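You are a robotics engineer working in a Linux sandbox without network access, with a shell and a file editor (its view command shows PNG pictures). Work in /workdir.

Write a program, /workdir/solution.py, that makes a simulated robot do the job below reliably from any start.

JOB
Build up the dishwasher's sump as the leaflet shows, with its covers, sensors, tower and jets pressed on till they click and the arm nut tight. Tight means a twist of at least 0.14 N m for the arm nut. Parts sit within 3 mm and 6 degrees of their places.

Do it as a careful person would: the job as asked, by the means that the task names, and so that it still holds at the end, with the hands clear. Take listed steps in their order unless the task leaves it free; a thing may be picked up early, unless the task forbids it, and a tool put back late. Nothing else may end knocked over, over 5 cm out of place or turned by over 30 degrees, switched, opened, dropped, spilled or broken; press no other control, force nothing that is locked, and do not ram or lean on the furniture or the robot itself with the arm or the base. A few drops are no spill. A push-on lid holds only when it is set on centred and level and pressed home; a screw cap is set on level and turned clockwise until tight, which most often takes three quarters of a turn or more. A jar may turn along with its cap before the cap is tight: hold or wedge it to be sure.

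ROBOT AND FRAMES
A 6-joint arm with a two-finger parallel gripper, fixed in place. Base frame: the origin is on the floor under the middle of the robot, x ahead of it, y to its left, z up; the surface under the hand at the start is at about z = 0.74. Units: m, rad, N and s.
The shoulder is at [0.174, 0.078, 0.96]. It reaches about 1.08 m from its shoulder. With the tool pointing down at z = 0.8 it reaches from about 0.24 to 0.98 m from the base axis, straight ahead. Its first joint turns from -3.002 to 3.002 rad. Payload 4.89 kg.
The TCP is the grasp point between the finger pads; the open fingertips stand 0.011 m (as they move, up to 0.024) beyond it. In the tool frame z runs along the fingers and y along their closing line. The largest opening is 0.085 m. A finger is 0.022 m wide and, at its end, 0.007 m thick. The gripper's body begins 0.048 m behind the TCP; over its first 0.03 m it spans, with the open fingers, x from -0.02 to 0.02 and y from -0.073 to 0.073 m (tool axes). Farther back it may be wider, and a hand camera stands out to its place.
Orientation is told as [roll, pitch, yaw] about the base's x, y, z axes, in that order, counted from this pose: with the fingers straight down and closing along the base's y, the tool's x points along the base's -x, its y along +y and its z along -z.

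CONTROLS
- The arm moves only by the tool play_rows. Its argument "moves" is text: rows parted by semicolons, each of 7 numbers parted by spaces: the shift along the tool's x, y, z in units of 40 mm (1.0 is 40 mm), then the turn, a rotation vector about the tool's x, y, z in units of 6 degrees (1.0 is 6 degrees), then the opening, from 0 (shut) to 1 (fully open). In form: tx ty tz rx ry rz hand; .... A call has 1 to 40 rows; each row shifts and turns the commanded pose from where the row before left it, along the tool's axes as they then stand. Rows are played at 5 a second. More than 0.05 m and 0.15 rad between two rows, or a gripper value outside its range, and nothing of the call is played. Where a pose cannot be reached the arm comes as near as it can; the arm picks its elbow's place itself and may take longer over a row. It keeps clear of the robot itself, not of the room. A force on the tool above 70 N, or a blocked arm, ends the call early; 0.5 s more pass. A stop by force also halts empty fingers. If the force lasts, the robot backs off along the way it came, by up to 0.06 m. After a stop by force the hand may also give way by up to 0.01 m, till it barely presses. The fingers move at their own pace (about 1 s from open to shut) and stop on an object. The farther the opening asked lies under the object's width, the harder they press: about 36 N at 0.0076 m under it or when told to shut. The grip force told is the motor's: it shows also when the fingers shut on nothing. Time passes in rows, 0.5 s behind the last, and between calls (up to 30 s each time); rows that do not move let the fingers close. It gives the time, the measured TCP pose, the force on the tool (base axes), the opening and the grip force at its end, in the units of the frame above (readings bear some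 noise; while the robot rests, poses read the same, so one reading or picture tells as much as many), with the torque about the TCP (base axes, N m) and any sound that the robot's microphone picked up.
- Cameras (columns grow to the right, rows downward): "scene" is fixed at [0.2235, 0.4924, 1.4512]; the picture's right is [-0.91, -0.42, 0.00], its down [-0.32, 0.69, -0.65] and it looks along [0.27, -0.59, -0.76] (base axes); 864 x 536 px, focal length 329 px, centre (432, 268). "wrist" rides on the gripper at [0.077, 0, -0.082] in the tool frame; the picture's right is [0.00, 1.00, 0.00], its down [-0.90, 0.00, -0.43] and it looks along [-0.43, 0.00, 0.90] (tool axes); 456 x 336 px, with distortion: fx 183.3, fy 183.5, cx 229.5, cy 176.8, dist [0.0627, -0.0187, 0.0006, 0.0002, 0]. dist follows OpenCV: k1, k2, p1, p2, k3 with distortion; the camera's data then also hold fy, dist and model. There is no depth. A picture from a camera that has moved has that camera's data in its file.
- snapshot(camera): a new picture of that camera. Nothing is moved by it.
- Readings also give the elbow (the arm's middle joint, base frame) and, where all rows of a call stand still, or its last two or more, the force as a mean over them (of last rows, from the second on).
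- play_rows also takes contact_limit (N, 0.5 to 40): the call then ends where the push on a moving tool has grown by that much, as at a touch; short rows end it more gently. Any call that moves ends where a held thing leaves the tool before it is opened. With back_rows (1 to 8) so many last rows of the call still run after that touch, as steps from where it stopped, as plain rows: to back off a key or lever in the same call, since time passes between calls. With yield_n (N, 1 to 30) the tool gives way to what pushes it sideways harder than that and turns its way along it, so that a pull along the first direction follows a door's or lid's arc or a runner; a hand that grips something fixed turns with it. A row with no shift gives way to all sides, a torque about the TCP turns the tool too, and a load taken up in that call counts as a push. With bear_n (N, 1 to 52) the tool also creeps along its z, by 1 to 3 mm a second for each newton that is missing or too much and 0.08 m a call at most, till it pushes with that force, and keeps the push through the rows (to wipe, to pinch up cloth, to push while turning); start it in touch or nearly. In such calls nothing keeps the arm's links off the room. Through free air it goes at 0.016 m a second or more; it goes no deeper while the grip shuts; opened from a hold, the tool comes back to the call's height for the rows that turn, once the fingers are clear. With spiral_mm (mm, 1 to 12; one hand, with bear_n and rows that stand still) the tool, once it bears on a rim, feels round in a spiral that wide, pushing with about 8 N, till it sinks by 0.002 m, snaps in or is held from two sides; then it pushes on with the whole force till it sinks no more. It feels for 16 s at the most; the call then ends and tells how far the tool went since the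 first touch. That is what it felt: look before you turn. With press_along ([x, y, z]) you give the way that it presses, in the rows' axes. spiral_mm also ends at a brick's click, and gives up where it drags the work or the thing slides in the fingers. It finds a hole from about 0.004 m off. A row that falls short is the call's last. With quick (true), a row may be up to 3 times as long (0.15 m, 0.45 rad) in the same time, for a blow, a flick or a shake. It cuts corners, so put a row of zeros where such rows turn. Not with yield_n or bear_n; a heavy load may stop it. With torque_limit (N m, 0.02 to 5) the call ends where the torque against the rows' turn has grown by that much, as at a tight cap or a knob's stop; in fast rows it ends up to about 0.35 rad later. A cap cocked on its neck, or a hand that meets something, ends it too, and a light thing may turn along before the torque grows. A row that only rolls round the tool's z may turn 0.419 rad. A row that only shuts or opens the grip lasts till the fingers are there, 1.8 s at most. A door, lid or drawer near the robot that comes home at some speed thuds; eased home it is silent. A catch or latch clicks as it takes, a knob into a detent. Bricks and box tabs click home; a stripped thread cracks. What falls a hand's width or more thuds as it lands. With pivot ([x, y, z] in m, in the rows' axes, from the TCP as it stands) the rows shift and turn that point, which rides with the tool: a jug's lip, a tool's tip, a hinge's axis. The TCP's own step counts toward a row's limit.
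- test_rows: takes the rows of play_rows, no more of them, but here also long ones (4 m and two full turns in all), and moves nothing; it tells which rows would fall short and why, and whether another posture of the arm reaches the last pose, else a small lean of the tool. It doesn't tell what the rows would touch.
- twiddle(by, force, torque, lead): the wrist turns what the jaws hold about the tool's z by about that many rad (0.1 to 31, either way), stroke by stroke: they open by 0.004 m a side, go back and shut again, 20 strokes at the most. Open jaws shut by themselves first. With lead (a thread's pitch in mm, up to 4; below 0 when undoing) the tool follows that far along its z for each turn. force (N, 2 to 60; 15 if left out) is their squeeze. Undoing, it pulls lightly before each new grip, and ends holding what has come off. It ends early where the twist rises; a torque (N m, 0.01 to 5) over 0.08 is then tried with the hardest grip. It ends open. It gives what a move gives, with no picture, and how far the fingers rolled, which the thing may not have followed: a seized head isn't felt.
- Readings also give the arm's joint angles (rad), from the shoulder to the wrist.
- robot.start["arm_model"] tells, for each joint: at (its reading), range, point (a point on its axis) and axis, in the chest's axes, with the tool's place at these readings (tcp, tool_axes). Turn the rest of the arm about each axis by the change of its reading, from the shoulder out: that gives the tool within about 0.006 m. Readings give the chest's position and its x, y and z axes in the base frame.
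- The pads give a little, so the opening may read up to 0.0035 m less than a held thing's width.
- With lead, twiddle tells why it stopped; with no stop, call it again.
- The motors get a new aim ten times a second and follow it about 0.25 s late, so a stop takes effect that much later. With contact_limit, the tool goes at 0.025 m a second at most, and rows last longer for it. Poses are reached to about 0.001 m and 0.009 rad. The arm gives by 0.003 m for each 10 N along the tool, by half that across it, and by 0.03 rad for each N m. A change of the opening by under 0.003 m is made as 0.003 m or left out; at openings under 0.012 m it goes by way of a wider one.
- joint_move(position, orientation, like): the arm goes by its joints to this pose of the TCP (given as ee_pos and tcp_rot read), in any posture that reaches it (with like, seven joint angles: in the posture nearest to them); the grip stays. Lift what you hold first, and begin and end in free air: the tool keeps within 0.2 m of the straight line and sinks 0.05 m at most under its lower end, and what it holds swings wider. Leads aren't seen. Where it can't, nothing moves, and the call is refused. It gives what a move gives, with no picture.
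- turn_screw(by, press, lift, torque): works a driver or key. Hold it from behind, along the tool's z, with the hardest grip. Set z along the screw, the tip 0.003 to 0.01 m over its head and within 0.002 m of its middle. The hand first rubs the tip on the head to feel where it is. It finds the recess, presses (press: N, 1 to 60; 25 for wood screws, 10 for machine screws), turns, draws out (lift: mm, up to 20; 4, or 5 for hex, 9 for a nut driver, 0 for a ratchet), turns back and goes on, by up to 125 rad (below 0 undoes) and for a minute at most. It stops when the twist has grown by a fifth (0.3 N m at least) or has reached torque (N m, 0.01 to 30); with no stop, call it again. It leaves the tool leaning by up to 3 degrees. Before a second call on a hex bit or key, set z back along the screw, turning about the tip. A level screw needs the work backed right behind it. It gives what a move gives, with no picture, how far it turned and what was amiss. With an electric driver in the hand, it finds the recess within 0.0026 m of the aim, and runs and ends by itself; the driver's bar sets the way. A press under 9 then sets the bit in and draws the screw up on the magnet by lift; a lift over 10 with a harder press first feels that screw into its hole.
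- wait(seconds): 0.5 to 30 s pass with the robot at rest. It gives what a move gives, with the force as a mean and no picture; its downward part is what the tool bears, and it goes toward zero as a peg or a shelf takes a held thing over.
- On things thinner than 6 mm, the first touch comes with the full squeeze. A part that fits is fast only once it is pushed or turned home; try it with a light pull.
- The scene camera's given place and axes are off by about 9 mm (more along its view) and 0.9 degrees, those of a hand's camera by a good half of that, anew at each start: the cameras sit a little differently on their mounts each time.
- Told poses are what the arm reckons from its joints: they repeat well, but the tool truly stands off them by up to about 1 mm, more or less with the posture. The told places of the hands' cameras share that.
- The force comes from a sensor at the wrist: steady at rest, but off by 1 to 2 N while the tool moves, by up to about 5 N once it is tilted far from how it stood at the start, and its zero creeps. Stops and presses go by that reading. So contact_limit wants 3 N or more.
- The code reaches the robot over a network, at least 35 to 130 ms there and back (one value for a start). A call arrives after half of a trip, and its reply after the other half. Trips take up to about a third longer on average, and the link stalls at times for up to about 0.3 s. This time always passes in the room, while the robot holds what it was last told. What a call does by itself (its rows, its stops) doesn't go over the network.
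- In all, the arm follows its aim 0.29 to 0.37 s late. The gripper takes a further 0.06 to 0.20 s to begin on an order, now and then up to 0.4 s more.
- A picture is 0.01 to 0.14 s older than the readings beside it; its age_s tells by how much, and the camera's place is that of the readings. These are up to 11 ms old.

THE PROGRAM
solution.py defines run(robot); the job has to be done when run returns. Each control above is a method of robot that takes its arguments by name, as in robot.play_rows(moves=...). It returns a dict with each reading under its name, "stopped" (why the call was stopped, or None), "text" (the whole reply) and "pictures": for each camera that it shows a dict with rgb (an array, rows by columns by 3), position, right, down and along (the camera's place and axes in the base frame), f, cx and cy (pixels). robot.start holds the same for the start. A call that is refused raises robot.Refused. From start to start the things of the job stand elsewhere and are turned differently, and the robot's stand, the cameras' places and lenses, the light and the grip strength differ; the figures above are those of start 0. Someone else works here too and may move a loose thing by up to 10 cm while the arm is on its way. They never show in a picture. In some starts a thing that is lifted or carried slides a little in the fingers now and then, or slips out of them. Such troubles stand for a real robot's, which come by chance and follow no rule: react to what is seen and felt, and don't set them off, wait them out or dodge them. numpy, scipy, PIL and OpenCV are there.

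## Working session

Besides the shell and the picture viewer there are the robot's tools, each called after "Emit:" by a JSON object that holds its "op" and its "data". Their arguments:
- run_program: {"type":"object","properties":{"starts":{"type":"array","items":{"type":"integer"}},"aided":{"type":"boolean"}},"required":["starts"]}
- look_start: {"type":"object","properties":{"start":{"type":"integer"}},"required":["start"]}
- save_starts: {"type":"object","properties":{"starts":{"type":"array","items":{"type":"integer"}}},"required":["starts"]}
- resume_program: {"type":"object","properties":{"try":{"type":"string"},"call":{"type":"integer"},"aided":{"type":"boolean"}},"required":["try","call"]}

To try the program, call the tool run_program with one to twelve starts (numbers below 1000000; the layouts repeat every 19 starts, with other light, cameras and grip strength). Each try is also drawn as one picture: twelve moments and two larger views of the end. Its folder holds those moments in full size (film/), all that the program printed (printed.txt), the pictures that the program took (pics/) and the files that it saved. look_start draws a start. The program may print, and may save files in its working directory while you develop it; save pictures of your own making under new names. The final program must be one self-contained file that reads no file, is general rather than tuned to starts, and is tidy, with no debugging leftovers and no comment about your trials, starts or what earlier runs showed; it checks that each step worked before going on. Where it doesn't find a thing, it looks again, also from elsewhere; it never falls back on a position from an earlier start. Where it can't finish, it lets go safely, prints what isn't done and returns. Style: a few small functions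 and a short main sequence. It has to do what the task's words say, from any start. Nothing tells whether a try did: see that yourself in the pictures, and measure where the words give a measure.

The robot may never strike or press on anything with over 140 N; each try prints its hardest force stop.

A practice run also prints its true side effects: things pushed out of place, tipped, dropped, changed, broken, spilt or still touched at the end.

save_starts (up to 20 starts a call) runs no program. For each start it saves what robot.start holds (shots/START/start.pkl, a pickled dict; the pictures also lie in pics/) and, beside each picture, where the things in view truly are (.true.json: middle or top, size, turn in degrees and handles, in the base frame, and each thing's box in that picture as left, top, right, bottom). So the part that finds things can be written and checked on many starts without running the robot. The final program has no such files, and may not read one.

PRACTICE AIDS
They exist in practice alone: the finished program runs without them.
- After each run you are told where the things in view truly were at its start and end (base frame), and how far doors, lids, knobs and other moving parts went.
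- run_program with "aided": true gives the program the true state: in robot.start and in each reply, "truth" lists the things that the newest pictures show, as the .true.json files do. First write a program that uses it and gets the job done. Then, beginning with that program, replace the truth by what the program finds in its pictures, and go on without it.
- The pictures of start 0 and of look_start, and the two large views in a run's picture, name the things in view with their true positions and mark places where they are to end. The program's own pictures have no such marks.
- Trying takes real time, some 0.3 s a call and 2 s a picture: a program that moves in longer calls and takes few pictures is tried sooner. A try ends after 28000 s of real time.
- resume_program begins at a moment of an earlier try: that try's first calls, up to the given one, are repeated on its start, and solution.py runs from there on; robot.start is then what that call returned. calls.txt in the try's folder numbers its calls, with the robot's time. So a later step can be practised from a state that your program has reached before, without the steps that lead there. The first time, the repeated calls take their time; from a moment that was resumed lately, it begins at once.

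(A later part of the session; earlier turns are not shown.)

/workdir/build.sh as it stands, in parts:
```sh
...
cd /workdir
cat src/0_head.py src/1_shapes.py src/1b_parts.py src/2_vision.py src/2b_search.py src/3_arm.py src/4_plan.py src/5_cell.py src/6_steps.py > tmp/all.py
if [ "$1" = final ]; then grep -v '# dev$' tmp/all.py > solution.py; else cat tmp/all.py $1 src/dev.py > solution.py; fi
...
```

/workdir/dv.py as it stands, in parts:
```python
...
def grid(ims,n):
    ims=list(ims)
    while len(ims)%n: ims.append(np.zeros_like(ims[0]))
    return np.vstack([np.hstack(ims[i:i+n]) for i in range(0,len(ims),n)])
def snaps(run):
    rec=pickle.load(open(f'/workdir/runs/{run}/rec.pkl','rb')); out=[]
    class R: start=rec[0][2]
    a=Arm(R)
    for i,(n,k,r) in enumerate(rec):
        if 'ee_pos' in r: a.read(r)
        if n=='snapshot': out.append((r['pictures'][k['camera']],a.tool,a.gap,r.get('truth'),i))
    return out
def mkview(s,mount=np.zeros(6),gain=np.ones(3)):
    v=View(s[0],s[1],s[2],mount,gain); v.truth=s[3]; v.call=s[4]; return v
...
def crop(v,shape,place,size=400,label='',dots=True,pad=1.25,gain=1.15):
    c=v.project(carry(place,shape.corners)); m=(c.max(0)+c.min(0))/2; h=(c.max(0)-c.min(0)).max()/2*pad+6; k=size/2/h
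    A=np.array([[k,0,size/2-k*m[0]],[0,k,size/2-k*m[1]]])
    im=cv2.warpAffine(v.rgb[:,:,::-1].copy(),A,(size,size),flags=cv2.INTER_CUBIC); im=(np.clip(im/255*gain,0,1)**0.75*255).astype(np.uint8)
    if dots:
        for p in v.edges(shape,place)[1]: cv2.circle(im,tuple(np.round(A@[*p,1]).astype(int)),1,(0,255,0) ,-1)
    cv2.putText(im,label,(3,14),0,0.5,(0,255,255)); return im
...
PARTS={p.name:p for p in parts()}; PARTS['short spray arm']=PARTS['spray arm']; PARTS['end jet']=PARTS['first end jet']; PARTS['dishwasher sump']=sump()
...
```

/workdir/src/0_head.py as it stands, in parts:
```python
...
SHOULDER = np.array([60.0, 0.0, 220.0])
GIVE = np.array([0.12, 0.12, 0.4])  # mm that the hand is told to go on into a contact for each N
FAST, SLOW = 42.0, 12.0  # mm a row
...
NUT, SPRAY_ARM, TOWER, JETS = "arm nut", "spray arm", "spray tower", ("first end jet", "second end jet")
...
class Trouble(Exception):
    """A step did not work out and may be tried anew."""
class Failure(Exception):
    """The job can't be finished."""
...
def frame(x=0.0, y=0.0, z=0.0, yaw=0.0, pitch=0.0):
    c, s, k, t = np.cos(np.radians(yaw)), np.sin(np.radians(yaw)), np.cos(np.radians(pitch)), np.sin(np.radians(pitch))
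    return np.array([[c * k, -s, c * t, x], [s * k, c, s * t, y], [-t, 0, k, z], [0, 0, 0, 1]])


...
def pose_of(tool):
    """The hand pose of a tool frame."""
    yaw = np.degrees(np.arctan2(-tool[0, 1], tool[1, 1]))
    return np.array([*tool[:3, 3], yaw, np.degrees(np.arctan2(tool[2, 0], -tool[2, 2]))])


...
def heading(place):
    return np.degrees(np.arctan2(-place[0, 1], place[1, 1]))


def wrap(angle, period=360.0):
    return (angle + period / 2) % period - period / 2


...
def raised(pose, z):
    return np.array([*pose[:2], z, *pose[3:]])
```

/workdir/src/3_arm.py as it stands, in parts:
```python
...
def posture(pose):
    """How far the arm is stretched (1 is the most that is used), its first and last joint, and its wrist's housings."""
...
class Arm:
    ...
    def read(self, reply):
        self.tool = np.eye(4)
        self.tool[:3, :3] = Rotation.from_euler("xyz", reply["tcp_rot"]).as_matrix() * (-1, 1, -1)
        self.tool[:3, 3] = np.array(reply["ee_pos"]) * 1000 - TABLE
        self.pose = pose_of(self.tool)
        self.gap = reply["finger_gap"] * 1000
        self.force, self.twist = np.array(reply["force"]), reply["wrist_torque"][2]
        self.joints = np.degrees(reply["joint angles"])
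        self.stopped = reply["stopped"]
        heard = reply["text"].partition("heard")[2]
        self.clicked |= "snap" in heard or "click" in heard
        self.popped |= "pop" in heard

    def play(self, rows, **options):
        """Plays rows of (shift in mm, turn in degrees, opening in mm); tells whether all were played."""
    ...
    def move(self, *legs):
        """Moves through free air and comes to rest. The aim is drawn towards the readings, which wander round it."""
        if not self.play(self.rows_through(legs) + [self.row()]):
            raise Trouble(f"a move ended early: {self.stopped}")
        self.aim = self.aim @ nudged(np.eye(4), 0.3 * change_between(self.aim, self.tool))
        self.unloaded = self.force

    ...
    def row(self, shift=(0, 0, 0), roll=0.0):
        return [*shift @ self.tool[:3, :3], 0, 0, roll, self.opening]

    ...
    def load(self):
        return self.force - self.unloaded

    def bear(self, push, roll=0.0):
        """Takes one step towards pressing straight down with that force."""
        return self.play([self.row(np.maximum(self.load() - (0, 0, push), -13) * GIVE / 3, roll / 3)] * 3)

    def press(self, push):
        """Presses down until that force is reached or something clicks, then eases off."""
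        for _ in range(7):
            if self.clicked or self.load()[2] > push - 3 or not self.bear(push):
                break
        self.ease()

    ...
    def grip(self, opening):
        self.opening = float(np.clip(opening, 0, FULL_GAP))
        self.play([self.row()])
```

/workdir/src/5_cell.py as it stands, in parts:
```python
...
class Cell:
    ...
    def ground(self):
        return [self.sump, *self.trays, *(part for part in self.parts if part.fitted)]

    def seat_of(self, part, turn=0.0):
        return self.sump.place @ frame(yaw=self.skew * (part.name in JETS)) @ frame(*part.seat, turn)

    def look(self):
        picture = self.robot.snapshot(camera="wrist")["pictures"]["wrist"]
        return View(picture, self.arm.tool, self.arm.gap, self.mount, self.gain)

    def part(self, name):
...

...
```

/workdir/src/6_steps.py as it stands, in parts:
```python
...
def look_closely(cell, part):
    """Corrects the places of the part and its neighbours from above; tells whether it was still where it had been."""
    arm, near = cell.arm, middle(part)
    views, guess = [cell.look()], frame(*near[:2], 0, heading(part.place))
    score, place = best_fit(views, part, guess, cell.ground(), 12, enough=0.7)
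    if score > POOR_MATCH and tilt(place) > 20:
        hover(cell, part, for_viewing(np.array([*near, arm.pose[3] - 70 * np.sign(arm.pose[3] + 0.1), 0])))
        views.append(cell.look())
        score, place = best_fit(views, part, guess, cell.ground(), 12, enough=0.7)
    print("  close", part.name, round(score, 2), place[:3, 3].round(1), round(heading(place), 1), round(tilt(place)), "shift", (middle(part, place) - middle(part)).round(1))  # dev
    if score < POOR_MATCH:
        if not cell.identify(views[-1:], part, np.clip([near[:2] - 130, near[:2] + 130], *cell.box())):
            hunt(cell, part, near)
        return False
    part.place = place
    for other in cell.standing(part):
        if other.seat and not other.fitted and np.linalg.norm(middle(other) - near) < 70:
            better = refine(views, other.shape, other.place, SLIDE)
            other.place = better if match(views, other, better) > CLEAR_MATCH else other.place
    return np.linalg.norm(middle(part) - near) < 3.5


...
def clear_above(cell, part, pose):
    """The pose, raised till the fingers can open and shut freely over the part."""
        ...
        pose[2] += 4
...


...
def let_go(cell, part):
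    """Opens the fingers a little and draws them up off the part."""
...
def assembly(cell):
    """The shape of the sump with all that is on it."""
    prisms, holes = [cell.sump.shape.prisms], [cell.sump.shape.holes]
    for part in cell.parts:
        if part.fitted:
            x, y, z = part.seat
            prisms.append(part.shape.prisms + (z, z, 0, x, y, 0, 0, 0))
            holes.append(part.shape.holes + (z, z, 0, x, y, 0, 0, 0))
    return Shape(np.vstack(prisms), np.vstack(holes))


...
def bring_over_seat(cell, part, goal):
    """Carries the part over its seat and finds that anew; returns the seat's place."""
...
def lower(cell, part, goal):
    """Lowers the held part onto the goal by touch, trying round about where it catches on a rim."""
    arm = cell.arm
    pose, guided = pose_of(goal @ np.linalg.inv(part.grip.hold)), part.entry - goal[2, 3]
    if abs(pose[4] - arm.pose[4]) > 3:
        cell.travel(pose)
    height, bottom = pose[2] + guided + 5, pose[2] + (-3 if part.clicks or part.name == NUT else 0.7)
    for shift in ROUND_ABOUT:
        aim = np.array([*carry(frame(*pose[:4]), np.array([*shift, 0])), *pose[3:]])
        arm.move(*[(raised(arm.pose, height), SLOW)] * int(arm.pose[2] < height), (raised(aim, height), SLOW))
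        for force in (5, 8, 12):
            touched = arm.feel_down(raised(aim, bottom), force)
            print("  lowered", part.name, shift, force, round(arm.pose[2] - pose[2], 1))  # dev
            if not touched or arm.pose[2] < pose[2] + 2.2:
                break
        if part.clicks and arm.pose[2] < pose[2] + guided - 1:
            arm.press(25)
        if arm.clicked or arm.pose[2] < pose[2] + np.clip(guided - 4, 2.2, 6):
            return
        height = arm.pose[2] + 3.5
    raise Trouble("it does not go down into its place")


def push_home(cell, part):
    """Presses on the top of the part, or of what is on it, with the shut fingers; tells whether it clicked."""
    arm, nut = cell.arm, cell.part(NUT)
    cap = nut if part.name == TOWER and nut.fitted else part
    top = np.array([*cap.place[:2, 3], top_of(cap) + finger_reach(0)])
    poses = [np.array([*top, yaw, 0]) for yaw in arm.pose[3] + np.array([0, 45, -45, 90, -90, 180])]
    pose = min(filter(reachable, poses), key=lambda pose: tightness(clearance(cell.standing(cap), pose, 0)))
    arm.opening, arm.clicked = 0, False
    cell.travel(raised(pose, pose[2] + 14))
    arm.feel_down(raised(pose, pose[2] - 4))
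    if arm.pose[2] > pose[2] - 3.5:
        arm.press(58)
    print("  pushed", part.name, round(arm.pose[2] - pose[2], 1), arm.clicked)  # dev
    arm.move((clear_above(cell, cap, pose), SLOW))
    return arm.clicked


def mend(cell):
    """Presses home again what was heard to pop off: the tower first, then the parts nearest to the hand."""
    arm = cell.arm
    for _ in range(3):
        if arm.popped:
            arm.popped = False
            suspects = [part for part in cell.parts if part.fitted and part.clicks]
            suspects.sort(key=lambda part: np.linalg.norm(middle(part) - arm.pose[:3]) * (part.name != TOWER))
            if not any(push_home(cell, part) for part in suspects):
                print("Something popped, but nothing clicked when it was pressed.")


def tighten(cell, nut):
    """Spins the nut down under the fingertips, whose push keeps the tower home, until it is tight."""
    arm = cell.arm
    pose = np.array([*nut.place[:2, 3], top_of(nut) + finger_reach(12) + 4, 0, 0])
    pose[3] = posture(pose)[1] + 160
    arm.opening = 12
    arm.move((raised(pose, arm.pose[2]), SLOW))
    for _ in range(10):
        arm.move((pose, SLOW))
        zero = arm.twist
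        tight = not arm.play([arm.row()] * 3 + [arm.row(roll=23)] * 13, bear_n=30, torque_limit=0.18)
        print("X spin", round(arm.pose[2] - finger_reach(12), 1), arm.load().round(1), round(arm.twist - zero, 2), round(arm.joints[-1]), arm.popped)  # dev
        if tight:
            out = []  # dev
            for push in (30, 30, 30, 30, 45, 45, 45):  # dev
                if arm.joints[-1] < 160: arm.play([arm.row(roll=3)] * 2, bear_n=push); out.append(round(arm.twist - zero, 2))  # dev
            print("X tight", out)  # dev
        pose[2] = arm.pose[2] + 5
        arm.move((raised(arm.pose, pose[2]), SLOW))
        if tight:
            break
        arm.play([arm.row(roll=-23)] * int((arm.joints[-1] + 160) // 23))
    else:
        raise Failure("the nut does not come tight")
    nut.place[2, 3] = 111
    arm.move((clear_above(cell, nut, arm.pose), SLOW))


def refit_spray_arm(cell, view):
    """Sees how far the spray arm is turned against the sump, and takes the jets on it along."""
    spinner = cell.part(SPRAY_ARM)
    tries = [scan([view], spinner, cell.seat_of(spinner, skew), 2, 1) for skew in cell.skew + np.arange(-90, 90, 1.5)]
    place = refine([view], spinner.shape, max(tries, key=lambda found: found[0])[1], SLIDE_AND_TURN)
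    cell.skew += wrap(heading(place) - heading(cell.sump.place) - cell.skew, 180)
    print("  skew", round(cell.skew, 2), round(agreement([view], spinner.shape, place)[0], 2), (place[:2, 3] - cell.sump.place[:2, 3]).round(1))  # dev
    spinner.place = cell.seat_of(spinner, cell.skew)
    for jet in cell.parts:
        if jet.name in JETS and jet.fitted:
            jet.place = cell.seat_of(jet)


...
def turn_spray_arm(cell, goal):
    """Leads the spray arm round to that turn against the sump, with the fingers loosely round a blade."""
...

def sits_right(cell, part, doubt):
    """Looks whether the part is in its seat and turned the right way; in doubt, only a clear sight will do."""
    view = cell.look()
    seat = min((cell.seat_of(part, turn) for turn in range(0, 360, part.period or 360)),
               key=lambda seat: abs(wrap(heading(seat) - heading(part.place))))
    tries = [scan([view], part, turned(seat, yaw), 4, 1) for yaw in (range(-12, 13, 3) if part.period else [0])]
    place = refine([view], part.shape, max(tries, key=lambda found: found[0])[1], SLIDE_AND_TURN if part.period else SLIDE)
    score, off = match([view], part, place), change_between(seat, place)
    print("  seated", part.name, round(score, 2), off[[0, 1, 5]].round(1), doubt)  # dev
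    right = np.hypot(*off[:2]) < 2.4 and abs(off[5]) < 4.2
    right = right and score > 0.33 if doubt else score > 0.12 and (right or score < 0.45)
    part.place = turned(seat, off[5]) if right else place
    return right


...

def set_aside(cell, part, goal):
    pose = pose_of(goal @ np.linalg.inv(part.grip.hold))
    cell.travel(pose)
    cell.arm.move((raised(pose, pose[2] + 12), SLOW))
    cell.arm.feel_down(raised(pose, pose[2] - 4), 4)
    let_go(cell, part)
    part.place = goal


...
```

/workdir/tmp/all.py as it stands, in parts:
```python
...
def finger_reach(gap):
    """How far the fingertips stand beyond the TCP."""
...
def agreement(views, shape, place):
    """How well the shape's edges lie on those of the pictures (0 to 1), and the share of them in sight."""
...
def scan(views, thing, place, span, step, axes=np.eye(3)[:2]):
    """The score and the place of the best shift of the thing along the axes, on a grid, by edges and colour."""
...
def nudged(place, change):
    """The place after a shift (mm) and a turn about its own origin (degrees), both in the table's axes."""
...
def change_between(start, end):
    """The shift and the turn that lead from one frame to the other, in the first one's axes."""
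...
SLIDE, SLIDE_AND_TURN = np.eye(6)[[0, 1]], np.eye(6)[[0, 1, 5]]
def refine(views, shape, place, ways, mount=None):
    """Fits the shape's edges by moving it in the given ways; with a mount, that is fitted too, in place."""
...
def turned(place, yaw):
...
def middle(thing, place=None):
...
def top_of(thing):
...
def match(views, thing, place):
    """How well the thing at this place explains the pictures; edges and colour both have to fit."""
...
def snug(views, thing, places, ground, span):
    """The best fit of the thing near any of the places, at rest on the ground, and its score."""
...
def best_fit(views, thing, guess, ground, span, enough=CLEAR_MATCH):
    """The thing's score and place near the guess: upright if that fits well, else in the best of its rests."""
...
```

```bash
cd /workdir; cat > tmp/disc.py <<'EOF'
import re,glob,pickle,sys,numpy as np
name=sys.argv[1]
for d in sorted(glob.glob('/workdir/runs/01[3-9]*')+glob.glob('/workdir/runs/02*')):
    try: L=open(d+'/log.txt').read().split('\n')
    except: continue
    rec=None; call=0; out=[]
    for i,l in enumerate(L):
        n=re.match(r'   #(\d+)',l)
        if n: call=int(n.group(1))
        for tag in ('close','hold','seated'):
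            if l.startswith(f'  {tag} {name}'):
                rec=rec or pickle.load(open(d+'/rec.pkl','rb'))
                T={t['name']:t for t in rec[call][2].get('truth') or []}
                a=T.get(name); s=T.get('dishwasher sump'); nums=re.findall(r'-?\d+\.?\d*',l)
                if a: out.append(f"{tag} {nums[4] if tag=='close' else nums[-1]} true {a['yaw'] if tag=='close' else (a['yaw']-s['yaw']+180)%360-180 if s else None}")
    if out: print(d[14:],' | '.join(out))
EOF
python tmp/disc.py "diverter disc"; grep -A30 "grip diverter disc" runs/015_start2/log.txt | cut -c1-170 | head -36
```

```text
013_start0 close -89.6 true -90.0 | hold 0.1 true 0.0 | seated -0.5 true -1.0
013_start3 close -90.1 true -90.0 | hold 0.8 true 0.0 | seated 1.6 true 0.0
014_start0 close -89.7 true -90.0 | hold 0.7 true 0.0 | seated 0.6 true 0.0
014_start1 close -89.8 true -90.0 | hold 4.7 true 4.0 | seated 5.6 true 5.0 | close 56.0 true -80.0 | close -80.1 true -80.0 | hold 0.3 true 0.0 | seated 1.2 true 0.0
014_start10 close -90.2 true -90.0 | hold 0.1 true 0.0 | seated 1.8 true 2.0
014_start11 close -89.8 true -90.0 | hold -1.3 true 0.0 | seated -0.8 true -1.0
014_start12 close -89.9 true -90.0 | hold 0.5 true 0.0 | seated 2.9 true 3.0
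014_start2 close -89.8 true -90.0 | hold 0.7 true -1.0 | seated 1.2 true 1.0
014_start4 close -90.1 true -90.0 | hold 0.5 true 1.0 | seated 1.1 true 2.0
014_start5 close -90.2 true -90.0 | hold 0.2 true 0.0 | seated 2.9 true 2.0
014_start6 close -90.2 true -90.0 | hold -0.6 true 0.0 | seated -1.5 true -2.0
014_start7 close -90.0 true -90.0 | hold 2.5 true 0.0 | seated 0.3 true 0.0
014_start8 close -89.8 true -90.0 | hold 1.2 true -1.0 | seated 0.4 true -1.0
014_start9 close -90.2 true -90.0 | hold -0.3 true 0.0 | seated -1.5 true -1.0
015_start0 close -89.8 true -90.0 | hold -0.6 true -1.0 | seated 0.8 true 0.0
015_start11 close -90.1 true -90.0 | hold -0.3 true 1.0 | seated 1.8 true 1.0
015_start2 close -90.1 true -90.0 | hold -0.4 true 0.0 | seated 8.6 true 7.0 | close -90.6 true -88.0 | close -0.6 true -88.0 | close -0.5 true -88.0 | close 164.2 true -88.0 | close -0.6 true -88.0 | close -0.6 true -88.0 | close -0.5 true -88.0 | close -0.3 true -88.0 | close -0.4 true -88.0
015_start5 close -90.0 true -90.0 | hold 0.3 true 0.0 | seated 0.8 true 0.0
015_start6 close -89.9 true -90.0 | hold 0.5 true -1.0 | seated -0.5 true -1.0
  grip diverter disc [ 819.  -145.6   34.1    0.     0. ] 29 True [657. 187.  59.  -5.   0.] [ 0.   0.  30.1]
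   #38 t68 w198 play n1  p(818.6 -146.5 52.6) y-0 l0 F[0.3, 0.6, 0.6] T0.020 g28.9/0 
   #39 t70 w202 play n6 {'contact_limit': 6} p(818.3 -145.4 33.6) y-0 l-0 F[0.4, -0.3, 0.7] T0.010 g28.9/0 
   #40 t72 w211 play n1  p(818.3 -145.4 33.5) y-0 l-0 F[0.1, -0.5, 0.6] T0.010 g16.0/32 
   #41 t76 w222 play n14  p(655.8 187.0 134.2) y-5 l0 F[0.5, -0.3, -0.4] T0.010 g16.0/33 
   #42 snapshot
  hold diverter disc 0.6 0.6 [ 0.3 -0.  -0.1] 0.2 -0.4
  sump 0.57 [0.  0.3] 0.0
   #43 t78 w230 play n6  p(655.4 187.8 75.5) y-5 l0 F[0.5, 0.2, 0.0] T0.010 g16.0/32 
   #44 t79 w237 play n5 {'contact_limit': 5} p(656.1 187.2 59.1) y-5 l0 F[0.9, 0.2, -0.1] T0.010 g16.0/32 
  lowered diverter disc (0, 0) 5 0.6
   #45 t80 w240 play n1  p(656.1 187.2 59.1) y-5 l0 F[0.3, 0.0, 0.2] T0.010 g22.8/0 
   #46 t82 w243 play n3  p(656.2 187.2 78.2) y-5 l0 F[0.9, 0.5, -0.6] T0.000 g22.8/0 
   #47 snapshot
  seated diverter disc 0.64 [0.4 0.4 8.6] False
diverter disc: it does not sit right
   #48 t83 w246 play n1  p(656.2 187.2 78.2) y-5 l0 F[0.9, 0.0, -0.6] T0.000 g28.9/0 
   #49 t85 w250 play n4  p(655.6 187.0 108.2) y-5 l0 F[0.3, 0.3, 0.0] T0.000 g28.9/0 
   #50 t87 w255 play n7  p(656.9 186.8 78.4) y-30 l-0 F[0.1, 0.8, 0.3] T0.010 g44.9/0 
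   #51 snapshot
  close diverter disc 0.41 [662.3 185.1  20. ] -90.6 0 shift [ 5.4 -1.7 -9. ]
   #52 t90 w266 play n6  p(662.3 185.4 72.6) y-30 l0 F[0.5, 0.4, 1.0] T0.020 g44.9/0 
   #53 snapshot
   #54 t94 w276 play n15  p(662.4 185.4 68.3) y40 l0 F[0.6, -0.5, 0.2] T0.010 g44.9/0 
   #55 snapshot
  close diverter disc 0.5 [656.2 186.7  34. ] -0.6 180 shift [-6.1  1.6  7.7]
   #56 t97 w283 play n7  p(655.8 187.4 69.2) y35 l0 F[0.4, 0.4, 0.3] T0.010 g84.7/0 
   #57 snapshot
   #58 t100 w293 play n13  p(656.4 187.3 77.0) y-35 l-0 F[0.3, 0.3, 0.2] T0.000 g84.7/0 
   #59 snapshot
  close diverter disc 0.48 [656.1 186.7  34. ] -0.5 180 shift [-0.1  0.   0. ]
```

```bash
cd /workdir; grep -B3 "left the tool" runs/*/log.txt | grep -v "^--" | sed 's/runs\///; s/\/log.txt//' | cut -c1-190; python tmp/brief.py 013_start0 013_start3 013_start10 014_start{0,1,2,4,5,6,7,8,9,10,11,12} | cut -c1-520
```

```text
013_start0-  grip spray arm [709.7 568.6  28.7  15.    0. ] 57 True [648. 182. 119. -72.   0.] [ 0.   0.  24.7]
013_start0-   #268 t511 w2191 play n10 {'contact_limit': 6} p(710.0 568.4 28.2) y15 l0 F[-0.5, -0.2, 0.8] T0.020 g57.7/0 stops so far: 2, the hardest at 70 N
013_start0-   #269 t512 w2198 play n1  p(709.8 568.4 28.0) y15 l-0 F[-0.5, -0.3, 0.5] T0.010 g42.3/36 stops so far: 2, the hardest at 70 N
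013_start0:   #270 t514 w2206 play n17  p(702.5 519.2 156.7) y4 l0 F[-0.8, -0.7, 0.2] T0.020 g31.5/0 stops so far: 2, the hardest at 70 N | stopped in row 7: the held thing left the tool; th
013_start0:spray arm: a move ended early: stopped in row 7: the held thing left the tool; the commanded pose is now the measured one
013_start0-  grip spray arm [710.9 574.2  36.   -6.4   0. ] 57 True [648. 182. 126.  78.   0.] [ 0.  0. 32.]
013_start0-   #277 t522 w2229 play n8 {'contact_limit': 6} p(711.2 573.7 36.0) y-6 l-0 F[-0.6, -0.4, 0.6] T0.010 g57.0/0 stops so far: 2, the hardest at 70 N
013_start0-   #278 t523 w2236 play n1  p(711.2 573.7 36.2) y-6 l-0 F[-0.6, -0.8, 1.2] T0.010 g42.7/35 stops so far: 2, the hardest at 70 N
013_start0:   #279 t527 w2256 play n17  p(660.0 253.8 164.5) y63 l0 F[-0.3, 0.0, 0.2] T0.010 g31.1/0 stops so far: 2, the hardest at 70 N | stopped in row 15: the held thing left the tool; t
013_start0:spray arm: a move ended early: stopped in row 15: the held thing left the tool; the commanded pose is now the measured one
014_start0-   #210 t358 w1585 play n1  p(684.6 398.5 81.9) y91 l0 F[-0.1, -0.3, 0.4] T0.040 g18.9/0 
014_start0-   #211 t360 w1590 play n7 {'contact_limit': 6} p(684.6 398.8 59.5) y91 l0 F[-0.8, -0.7, 0.7] T0.030 g18.9/0 
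014_start0-   #212 t361 w1596 play n1  p(684.6 398.8 59.5) y91 l0 F[-0.4, -0.8, 0.6] T0.020 g5.9/35 
014_start0:   #213 t363 w1607 play n10  p(664.8 330.8 187.6) y92 l-0 F[-0.3, -0.5, 0.6] T0.020 g0.0/29 stopped in row 8: the held thing left the tool; the commanded pose is now the measured 
014_start11-  grip arm bearing [666.2 629.2  29.1 -90.    0. ] 39 True [674. 335. 113. -83.   0.] [ 0.   0.  25.1]
014_start11-   #241 t404 w1779 play n1  p(665.4 629.5 45.9) y-90 l0 F[0.0, -0.7, 0.8] T0.010 g38.9/0 
014_start11-   #242 t405 w1784 play n5 {'contact_limit': 6} p(666.1 629.8 30.2) y-90 l0 F[0.2, -0.4, 0.4] T0.030 g38.9/0 
014_start11:   #243 t407 w1793 play n1  p(667.0 630.1 32.6) y-90 l0 F[0.3, -0.4, 0.4] T0.020 g19.3/0 stopped in row 1: the held thing left the tool; the commanded pose is now the measured on
015_start11-  grip arm bearing [666.1 629.   29.1 -30.    0. ] 39 True [674. 335. 113. -23.   0.] [ 0.   0.  25.1]
015_start11-   #85 t138 w446 play n1  p(666.0 629.0 45.5) y-30 l0 F[-0.3, -0.3, 0.5] T0.010 g38.9/0 
015_start11-   #86 t140 w450 play n5 {'contact_limit': 6} p(666.6 629.3 30.0) y-30 l0 F[0.1, 0.0, 0.7] T0.030 g38.9/0 
015_start11:   #87 t141 w458 play n1  p(666.7 629.6 32.7) y-30 l0 F[0.2, -0.3, 1.5] T0.020 g19.9/0 stopped in row 1: the held thing left the tool; the commanded pose is now the measured one
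017_start0-   #173 t240 w1124 play n2  p(648.2 184.8 97.6) y0 l-0 F[-1.5, 7.3, 5.8] T0.050 g70.7/5 
017_start0-   #174 t241 w1129 play n2  p(648.3 184.4 98.2) y0 l0 F[-0.7, 7.6, 5.8] T0.000 g70.3/5 
017_start0-   #175 t242 w1134 play n2  p(648.3 184.5 98.4) y0 l0 F[-1.3, 7.0, 5.5] T0.000 g70.0/4 
017_start0:   #176 t244 w1140 play n2  p(648.0 189.3 100.0) y0 l0 F[-1.6, 9.4, 2.9] T0.020 g53.6/16 stopped in row 2: the held thing left the tool; the commanded pose is now the measured one
018_start5-  grip spray arm [707.9 668.4  28.5  -0.2 -10. ] 57 True [668. 276. 118. -86. -10.] [ 1.7  0.  24.6]
018_start5-   #53 t104 w350 play n9 {'contact_limit': 6} p(708.5 668.0 29.4) y-0 l-10 F[0.9, 1.1, 3.8] T0.010 g57.8/1 
018_start5-   #54 t106 w357 play n1  p(708.2 667.9 31.3) y0 l-10 F[1.6, 0.8, 6.5] T0.020 g43.9/43 
018_start5:   #55 t108 w363 play n19  p(706.4 666.4 140.6) y-0 l-10 F[0.0, 0.6, 0.5] T-0.010 g31.7/0 stopped in row 6: the held thing left the tool; the commanded pose is now the measured on
018_start9-  grip spray arm [796.7 567.8  28.5   0.2 -10. ] 57 True [746. 183. 118. -89. -10.] [ 1.7  0.  24.6]
018_start9-   #100 t190 w684 play n10 {'contact_limit': 6} p(796.9 567.1 29.5) y0 l-10 F[0.0, 0.6, 2.7] T0.030 g57.0/0 stops so far: 1, the hardest at 70 N
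018_start9-   #101 t191 w691 play n1  p(796.8 567.4 31.0) y0 l-10 F[-0.2, 0.1, 5.8] T0.030 g44.1/50 stops so far: 1, the hardest at 70 N
018_start9:   #102 t193 w699 play n19  p(792.5 558.9 181.6) y-1 l-10 F[-1.1, 0.3, 0.2] T0.010 g31.8/0 stops so far: 1, the hardest at 70 N | stopped in row 8: the held thing left the tool; t
013_start0 #24 moved flood float | #46 [drain rotor] FORCE | #47 [drain rotor] FORCE | #113 heat probe: the fingers met something on the way down | #119 moved heat probe | #126 heat probe: the fingers met something on the way down | #154 moved soil sensor | #270 spray arm: a move ended early: stopped in row 7: the held th | #279 spray arm: a move ended early: stopped in row 15: the held t | #287 spray arm: the hand has no room to take it | #291 spray arm: the hand has no room to take it | #295 spray arm: the hand h
013_start3 #234 [flat screen] pop | #340 arm nut: it does not come tight | #342 [arm nut] FORCE x2 | #342 Stopped: a move ended early: stopped in row 9: the force on 
013_start10 #24 moved flood float | #123 heat probe: it does not go down into its place | #142 heat probe: it does not go down into its place | #160 heat probe: it does not go down into its place | #178 heat probe: it does not go down into its place | #196 heat probe: it does not go down into its place | #214 heat probe: it does not go down into its place | #232 heat probe: it does not go down into its place | #237 Stopped: the heat probe could not be fitted. Not fitted: hea
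014_start0 #213 coarse filter: it slipped out of the fingers | #221 moved coarse filter | #223 moved coarse filter | #225 moved coarse filter | #227 moved coarse filter | #229 moved coarse filter | #231 moved coarse filter | #231 coarse filter: it does not stay where it was seen | #239 coarse filter: the fingers met something on the way down | #245 moved coarse filter | #253 coarse filter: the fingers met something on the way down | #261 coarse filter: the fingers met something on the way down | #271 coarse filter:
014_start1 #98 moved valve cap | #100 moved valve cap | #176 diverter disc: it does not sit right | #182 diverter disc: the hand has no room to take it | #327 [first end jet] pop | #338 first end jet: it does not sit right | #342 moved first end jet | #344 moved first end jet | #346 moved first end jet | #348 moved first end jet | #350 moved first end jet | #356 moved first end jet | first end jet: it is nowhere to be seen x7 | #536 Stopped: the first end jet could not be fitted. Not fitted: 
014_start2 diverter gear search x2 | #251 [arm nut] pop | #399 Stopped: the nut does not come tight. Not fitted: arm nut, f
014_start4 #35 moved drain rotor | #146 [heat probe] FORCE | #281 [arm nut] pop | #391 Stopped: the nut does not come tight. Not fitted: arm nut, f
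014_start5 #257 [arm nut] pop | #404 [arm nut] pop | #414 [arm nut] pop | #476 Stopped: the nut does not come tight. Not fitted: arm nut, f
014_start6 #309 [first end jet] pop | #319 first end jet: it does not sit right | #323 moved first end jet | #325 moved first end jet | #331 moved first end jet | first end jet: it is nowhere to be seen x7 | #511 Stopped: the first end jet could not be fitted. Not fitted: 
014_start7 #59 moved float stop | #61 moved float stop | #209 moved flat screen | #225 flat screen: the hand has no room to take it | #231 flat screen: the hand has no room to take it | #245 flat screen: the hand has no room to take it | #251 moved flat screen | #265 flat screen: the hand has no room to take it | #285 moved flat screen | #301 flat screen: the hand has no room to take it | #307 flat screen: the hand has no room to take it | #313 moved flat screen | #321 flat screen: the hand has no room to take it |
014_start8 #24 moved flood float | #111 moved heat probe | #115 moved heat probe | #212 flat screen: it does not sit right | #216 moved flat screen | flat screen: it is nowhere to be seen x7 | #396 Stopped: the flat screen could not be fitted. Not fitted: fl
014_start9 #36 moved drain rotor | #228 arm bearing: the fingers did not get hold of it | #271 [arm nut] pop | #413 Something popped, but nothing clicked when it was pressed. | #436 first end jet: it does not sit right | #440 moved first end jet | #442 moved first end jet | first end jet: it is nowhere to be seen x7 | #622 Stopped: the first end jet could not be fitted. Not fitted: 
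014_start10 #128 heat probe: it does not sit right | #132 moved heat probe | flat screen search | #240 flat screen: it does not sit right | #244 moved flat screen | flat screen: it is nowhere to be seen x7 | #424 Stopped: the flat screen could not be fitted. Not fitted: fl
014_start11 #243 arm bearing: it slipped out of the fingers | #318 [first end jet] pop | #318 first end jet: the fingers met something on the way down | #343 first end jet: it does not sit right | #347 moved first end jet | #349 moved first end jet | first end jet: it is nowhere to be seen x6 | #503 Stopped: the first end jet could not be fitted. Not fitted: 
014_start12 #263 [arm nut] pop | #348 [arm nut] pop | #357 [arm nut] pop | #365 [arm nut] pop | #373 [arm nut] pop | #380 [arm nut] pop | #388 [arm nut] pop | #389 Stopped: the nut does not come tight. Not fitted: arm nut, f
```

```bash
cd /workdir; cat > tmp/seated.py <<'EOF'
exec(open('/workdir/dv.py').read())
out=[]
for d in sorted(glob.glob('/workdir/runs/01[4-8]*')):
    run=d[14:]
    try: ST=pickle.load(open(d+'/states.pkl','rb'))
    except Exception: continue
    ev=[]; last=None
    for l in open(d+'/log.txt'):
        k=re.match(r'   #(\d+) snapshot',l)
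        if k: last=int(k.group(1))
        k=re.match(r'  seated ([a-z ]+?) -?\d',l)
        if k: ev.append((last,k.group(1)))
    if not ev: continue
    S={s[4]:s for s in snaps(run)}
    for c,name in ev:
        out.append(dict(run=run,call=c,name=name,snap=S[c],st=ST[c]))
pickle.dump(out,open('/workdir/tmp/seated.pkl','wb'))
EOF
python tmp/seated.py; cat > tmp/seated2.py <<'EOF'
exec(open('/workdir/dv.py').read())
E=pickle.load(open('/workdir/tmp/seated.pkl','rb')); D={}; ims=[]
for e in E:
    n=e['name']
    if 'jet' in n or len(D.get(n,[]))>=13: continue
    P=PARTS[n]; st=e['st']; v=mkview(e['snap'],st['mount'],st['gain']); P.place=st['parts'][n][0]
    seat=min((st['sump']@frame(*P.seat,t) for t in range(0,360,P.period or 360)),key=lambda s:abs(wrap(heading(s)-heading(P.place))))
    def fitat(seat):
        pl=refine([v],P.shape,scan([v],P,seat,2,1)[1],SLIDE_AND_TURN if P.period else SLIDE); return pl,agreement([v],P.shape,pl)[0]
    pl,a=fitat(seat); up=fitat(frame(z=8)@seat); neg=max(fitat(frame(x,y)@seat)[1] for x,y in ((9,0),(-9,0),(0,9),(0,-9)))
    D.setdefault(n,[]).append('%.0f/%.0f/%.0f'%(a*100,agreement([v],P.shape,frame(z=8)@pl)[0]*100,neg*100))
    if n in('flat screen','diverter gear','arm bearing') and len(D[n]) in (1,8,10): ims.append(crop(v,P.shape,pl,330,n+' '+e['run'],dots=len(D[n])==1,pad=1.1 if 'flat' in n else 1.8))
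for n,v in D.items(): print(n,' '.join(v))
cv2.imwrite('/workdir/tmp/o.png',grid(ims,3))
EOF
python tmp/seated2.py
```

```text
flood float 58/27/25 60/30/25 55/26/25 60/33/26 58/29/26 60/31/27 54/25/25 53/25/20 54/27/23 59/28/22 56/26/26 55/23/20
drain rotor 49/22/17 44/21/12 49/23/17 43/24/20 48/23/15 46/25/25 50/23/12 52/20/18 43/18/8 47/22/11 48/24/15 45/23/11
check valve 41/15/19 40/17/18 40/13/15 39/16/22 40/17/18 39/17/22 38/14/17 38/15/19 32/10/18 43/18/20 38/12/20 36/7/18
float stop 49/22/29 50/17/23 53/20/19 53/19/16
valve cap 56/21/19 53/19/18 53/19/20
diverter gear 25/10/12 23/8/16 26/18/16 16/15/16 21/6/11 23/9/11 26/9/17 28/15/12 17/2/9 25/13/15 21/9/13 27/5/17 20/9/14
diverter disc 54/21/19 54/15/20 53/21/23 58/14/17 54/20/20 52/17/17 52/17/22 51/14/15 42/21/16 52/12/18 49/18/16 51/22/19 48/21/19
fine filter 36/16/31 35/16/31 34/14/28 34/24/29 40/19/29 37/19/34 35/21/28 32/16/31 27/13/23 38/24/26 32/15/33 38/18/26
flat screen 54/15/26 51/26/29 50/20/23 49/26/28 48/12/17 57/22/33 56/18/25 43/17/20 38/9/23 54/18/29 42/23/23
drain cover 61/23/28 62/18/28 62/18/22
coarse filter 51/28/39 55/32/35 61/31/32 60/40/37 57/29/32 54/36/34 54/27/29 54/26/34
arm bearing 31/11/19 26/10/11 34/13/24 28/13/25 29/5/25 44/19/22 23/4/23 34/8/26 41/14/15 39/13/16 41/14/14 29/11/13 36/7/13
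spray arm 42/25/21 44/25/24 46/18/22 51/25/30 41/17/20 48/18/30 41/6/37 45/24/22 49/23/23 50/30/23 23/15/23 44/30/27 48/21/22
heat probe 27/18/7 49/22/47 39/44/30
spray tower 47/26/19 45/27/17 43/20/15 46/22/17 43/27/15 45/24/21 43/22/14 42/22/11 45/24/18 45/19/16 45/24/18 41/19/14 41/24/18
soil sensor 56/20/18
```

View /workdir/tmp/o.png

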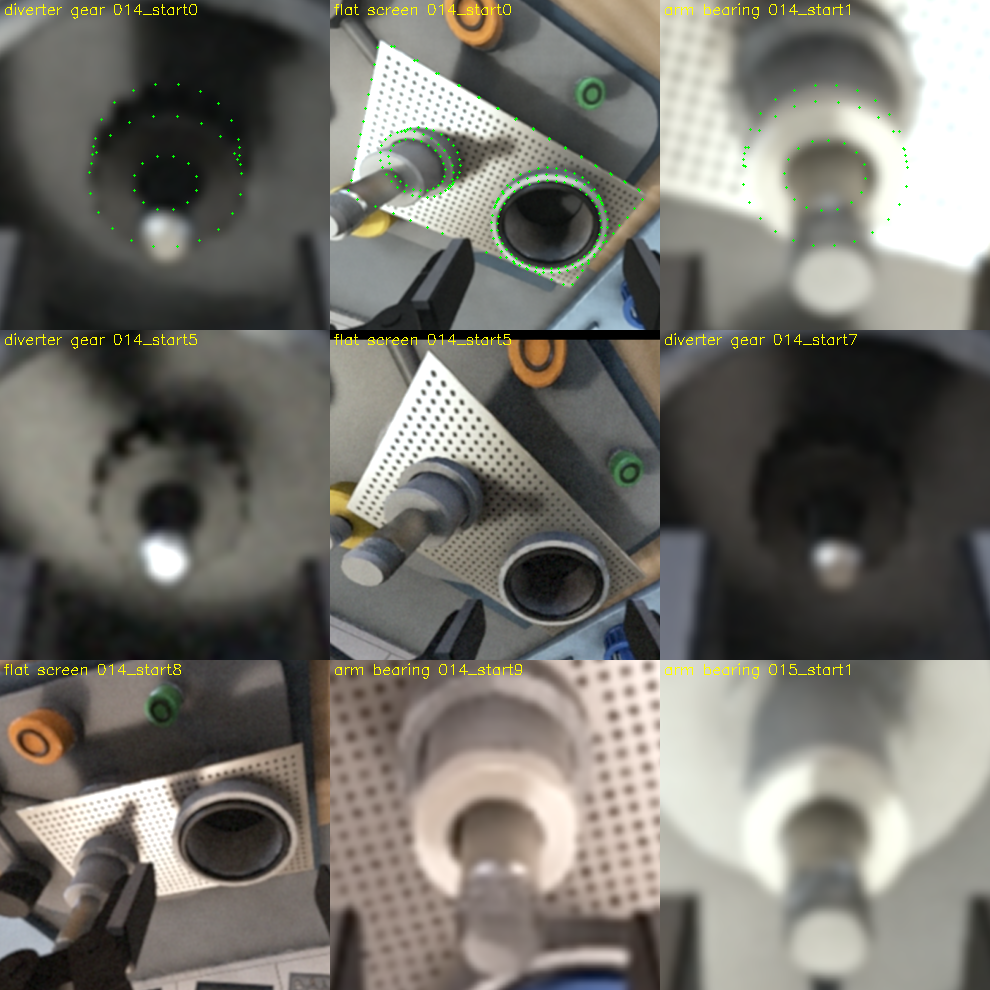

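```bash
cd /workdir; python - <<'EOF'
def sub(f,a,b,n=1):
    s=open(f).read(); assert s.count(a)>=1,(f,a); open(f,'w').write(s.replace(a,b) if n==0 else s.replace(a,b,n))
def between(f,a,b,new):
    s=open(f).read(); i=s.index(a); j=s.index(b,i); open(f,'w').write(s[:i]+new+s[j:])
F='src/6_steps.py'
sub('src/3_arm.py','''        self.clicked |= "snap" in heard or "click" in heard
        self.popped |= "pop" in heard
''','''        self.popped |= "pop" in heard
        self.clicked = "snap" in heard or "click" in heard or self.clicked and "pop" not in heard
''')
between('src/3_arm.py','    def bear(self','    def press(self','''    def sink(self, depth):
        """The shift that goes this much deeper into a contact without the arm's give pushing it outwards."""
        return -depth * np.array([*0.06 * self.pose[:2] / np.hypot(*self.pose[:2]), 1])

    def bear(self, push, roll=0.0):
        """Takes one step towards pressing straight down with that force."""
        load = self.load()
        shift = load * (GIVE[0], GIVE[0], 0) + self.sink(min(push - load[2], 13) * GIVE[1])
        return self.play([self.row(shift / 3, roll / 3)] * 3)

''')
sub('src/0_head.py','''GIVE = np.array([0.12, 0.12, 0.4])  # mm that the hand is told to go on into a contact for each N''','''GIVE = 0.12, 0.4  # mm that the hand is told to go on into a contact for each N, sideways and downwards''')
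sub(F,'np.clip(guided - 4, 2.2, 6)','np.clip(guided - 3, 7, 9)')
between(F,'def mend(cell):','def refit_spray_arm(','''def mend(cell):
    """Presses home again what was heard to pop off: the tower first, then the parts nearest to the hand."""
    arm = cell.arm
    for _ in range(3):
        if arm.popped:
            suspects = [part for part in cell.parts if part.fitted and part.clicks and part.name not in JETS]
            suspects.sort(key=lambda part: np.linalg.norm(middle(part) - arm.pose[:3]) * (part.name != TOWER))
            arm.popped = False
            any(push_home(cell, part) for part in suspects[:1 if cell.part(TOWER).fitted else 2])


def tighten(cell, nut):
    """Spins the nut down under the fingertips, whose push keeps the tower from tipping or turning, until it is tight."""
    arm, reach = cell.arm, finger_reach(12)
    pose = np.array([*nut.place[:2, 3], top_of(nut) + reach + 2, 0, 0])
    pose[3] = posture(pose)[1] + 160
    arm.opening = 12
    arm.move((raised(pose, arm.pose[2]), SLOW))
    for _ in range(10):
        arm.move((pose, SLOW))
        zero = arm.twist  # dev
        stopped = not arm.play([arm.row(arm.sink(4) + (0, 0, 4))] * 3 + [arm.row(roll=23)] * 13, bear_n=30, torque_limit=0.18)
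        nut.place[2, 3] = arm.pose[2] - reach - nut.shape.height
        print("X spin", round(nut.place[2, 3], 1), arm.load().round(1), round(arm.twist - zero, 2), round(arm.joints[-1]), arm.popped, stopped)  # dev
        if nut.place[2, 3] < 111.6:  # dev
            out = []  # dev
            if arm.joints[-1] > 100: arm.play([arm.row((0, 0, 8))] * 2 + [arm.row(roll=-23)] * 3 + [arm.row((0, 0, -4))])  # dev
            for push in (30, 30, 30, 30, 45, 45, 45):  # dev
                arm.play([arm.row(roll=3)] * 2, bear_n=push); out.append(round(arm.twist - zero, 2))  # dev
            print("X tight", out); stopped = True  # dev
        pose[2] = top_of(nut) + reach + 2
        arm.play([arm.row((0, 0, 11))] * 2 + [arm.row()])
        arm.aim = arm.tool
        if stopped and nut.place[2, 3] < 112.5:
            return arm.move((clear_above(cell, nut, arm.pose), SLOW))
        arm.play([arm.row(roll=-23)] * int((arm.joints[-1] + 165) // 23))
    raise Failure("the nut does not come tight")


''')
between(F,'def sits_right(','def set_aside(','''def sits_right(cell, part, least):
    """Looks whether the part is in its seat and turned the right way, with edges that agree at least so well."""
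    view, fits = cell.look(), []
    seat = min((cell.seat_of(part, turn) for turn in range(0, 360, part.period or 360)),
               key=lambda seat: abs(wrap(heading(seat) - heading(part.place))))
    for span, penalty in ((1, 0), (10, 0.12)):
        tries = [scan([view], part, turned(seat, yaw), span, 1) for yaw in (range(-15, 16, 3) if part.period else [0])]
        place = refine([view], part.shape, max(tries, key=lambda found: found[0])[1], SLIDE_AND_TURN if part.period else SLIDE)
        fits.append((agreement([view], part.shape, place)[0] - penalty, change_between(seat, place), penalty))
    score, off, wide = max(fits, key=lambda fit: fit[0])
    print("  seated", part.name, round(score, 2), off[[0, 1, 5]].round(1), wide)  # dev
    there = score > least and (not wide or np.hypot(*off[:2]) < 2.4)
    part.place = turned(seat, off[5]) if there else seat @ nudged(np.eye(4), off)
    return there and (abs(off[5]) < 3.5 or part.name == SPRAY_ARM)


def fit(cell, part, goal):
    """Sets the held part into its seat and makes it fast there."""
    arm = cell.arm
    goal = bring_over_seat(cell, part, goal)
    arm.clicked = False
    if part.name in JETS:
        pose = pose_of(goal @ np.linalg.inv(part.grip.hold))
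        arm.move((raised(pose, pose[2] + 13), SLOW))
        arm.move((raised(pose, pose[2] + 4), 2))
        cell.look()  # dev
    else:
        lower(cell, part, goal)
    for _ in range(7 * (part.name == NUT)):
        arm.bear(12, roll=30)
    let_go(cell, part)
    part.place = goal
    if part.name == NUT:
        tighten(cell, part)
        part.fitted = True
    elif part.clicks and arm.clicked and not arm.popped:
        part.fitted = True
    else:
        settle(cell, part, 0.1)


def settle(cell, part, least):
    """Counts the part as fitted if it is seen in its seat and, where it has to, clicks home there."""
    if cell.arm.popped and not cell.arm.clicked and cell.part(TOWER).fitted:
        mend(cell)
    if not sits_right(cell, part, least):
        raise Trouble("it does not sit right")
    if part.clicks and not (pinch_home if part.name in JETS else push_home)(cell, part):
        raise Trouble("it does not click home")
    part.fitted = True


''')
sub(F,'''        if part.fitted:
            return mend(cell)
''','''        if part.fitted:
            mend(cell)
            return turn_spray_arm(cell, 0) if part.name in (NUT, JETS[-1]) else None
''')
sub(F,'''    score, place = best_fit(views, part, guess, cell.ground(), 12, enough=0.7)
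    if score > POOR''','''    score, place = max(best_fit(views, part, guess, cell.ground(), 12, enough=0.7), snug(views, part, [part.place], [], 4), key=lambda fit: fit[0])
    if score > POOR''')
sub(F,'''    cap = nut if part.name == TOWER and nut.fitted else part
''','''    cap = nut if part.name == TOWER and nut.fitted else part
''')
sub(F,'''        if jet.name in JETS and jet.fitted:
''','''        if jet.name in JETS and jet.place is not None and jet.place[2, 3] > 100 and jet is not cell.held:
''')
EOF
./build.sh tmp/exp4.py
```

```text
1598 solution.py
```

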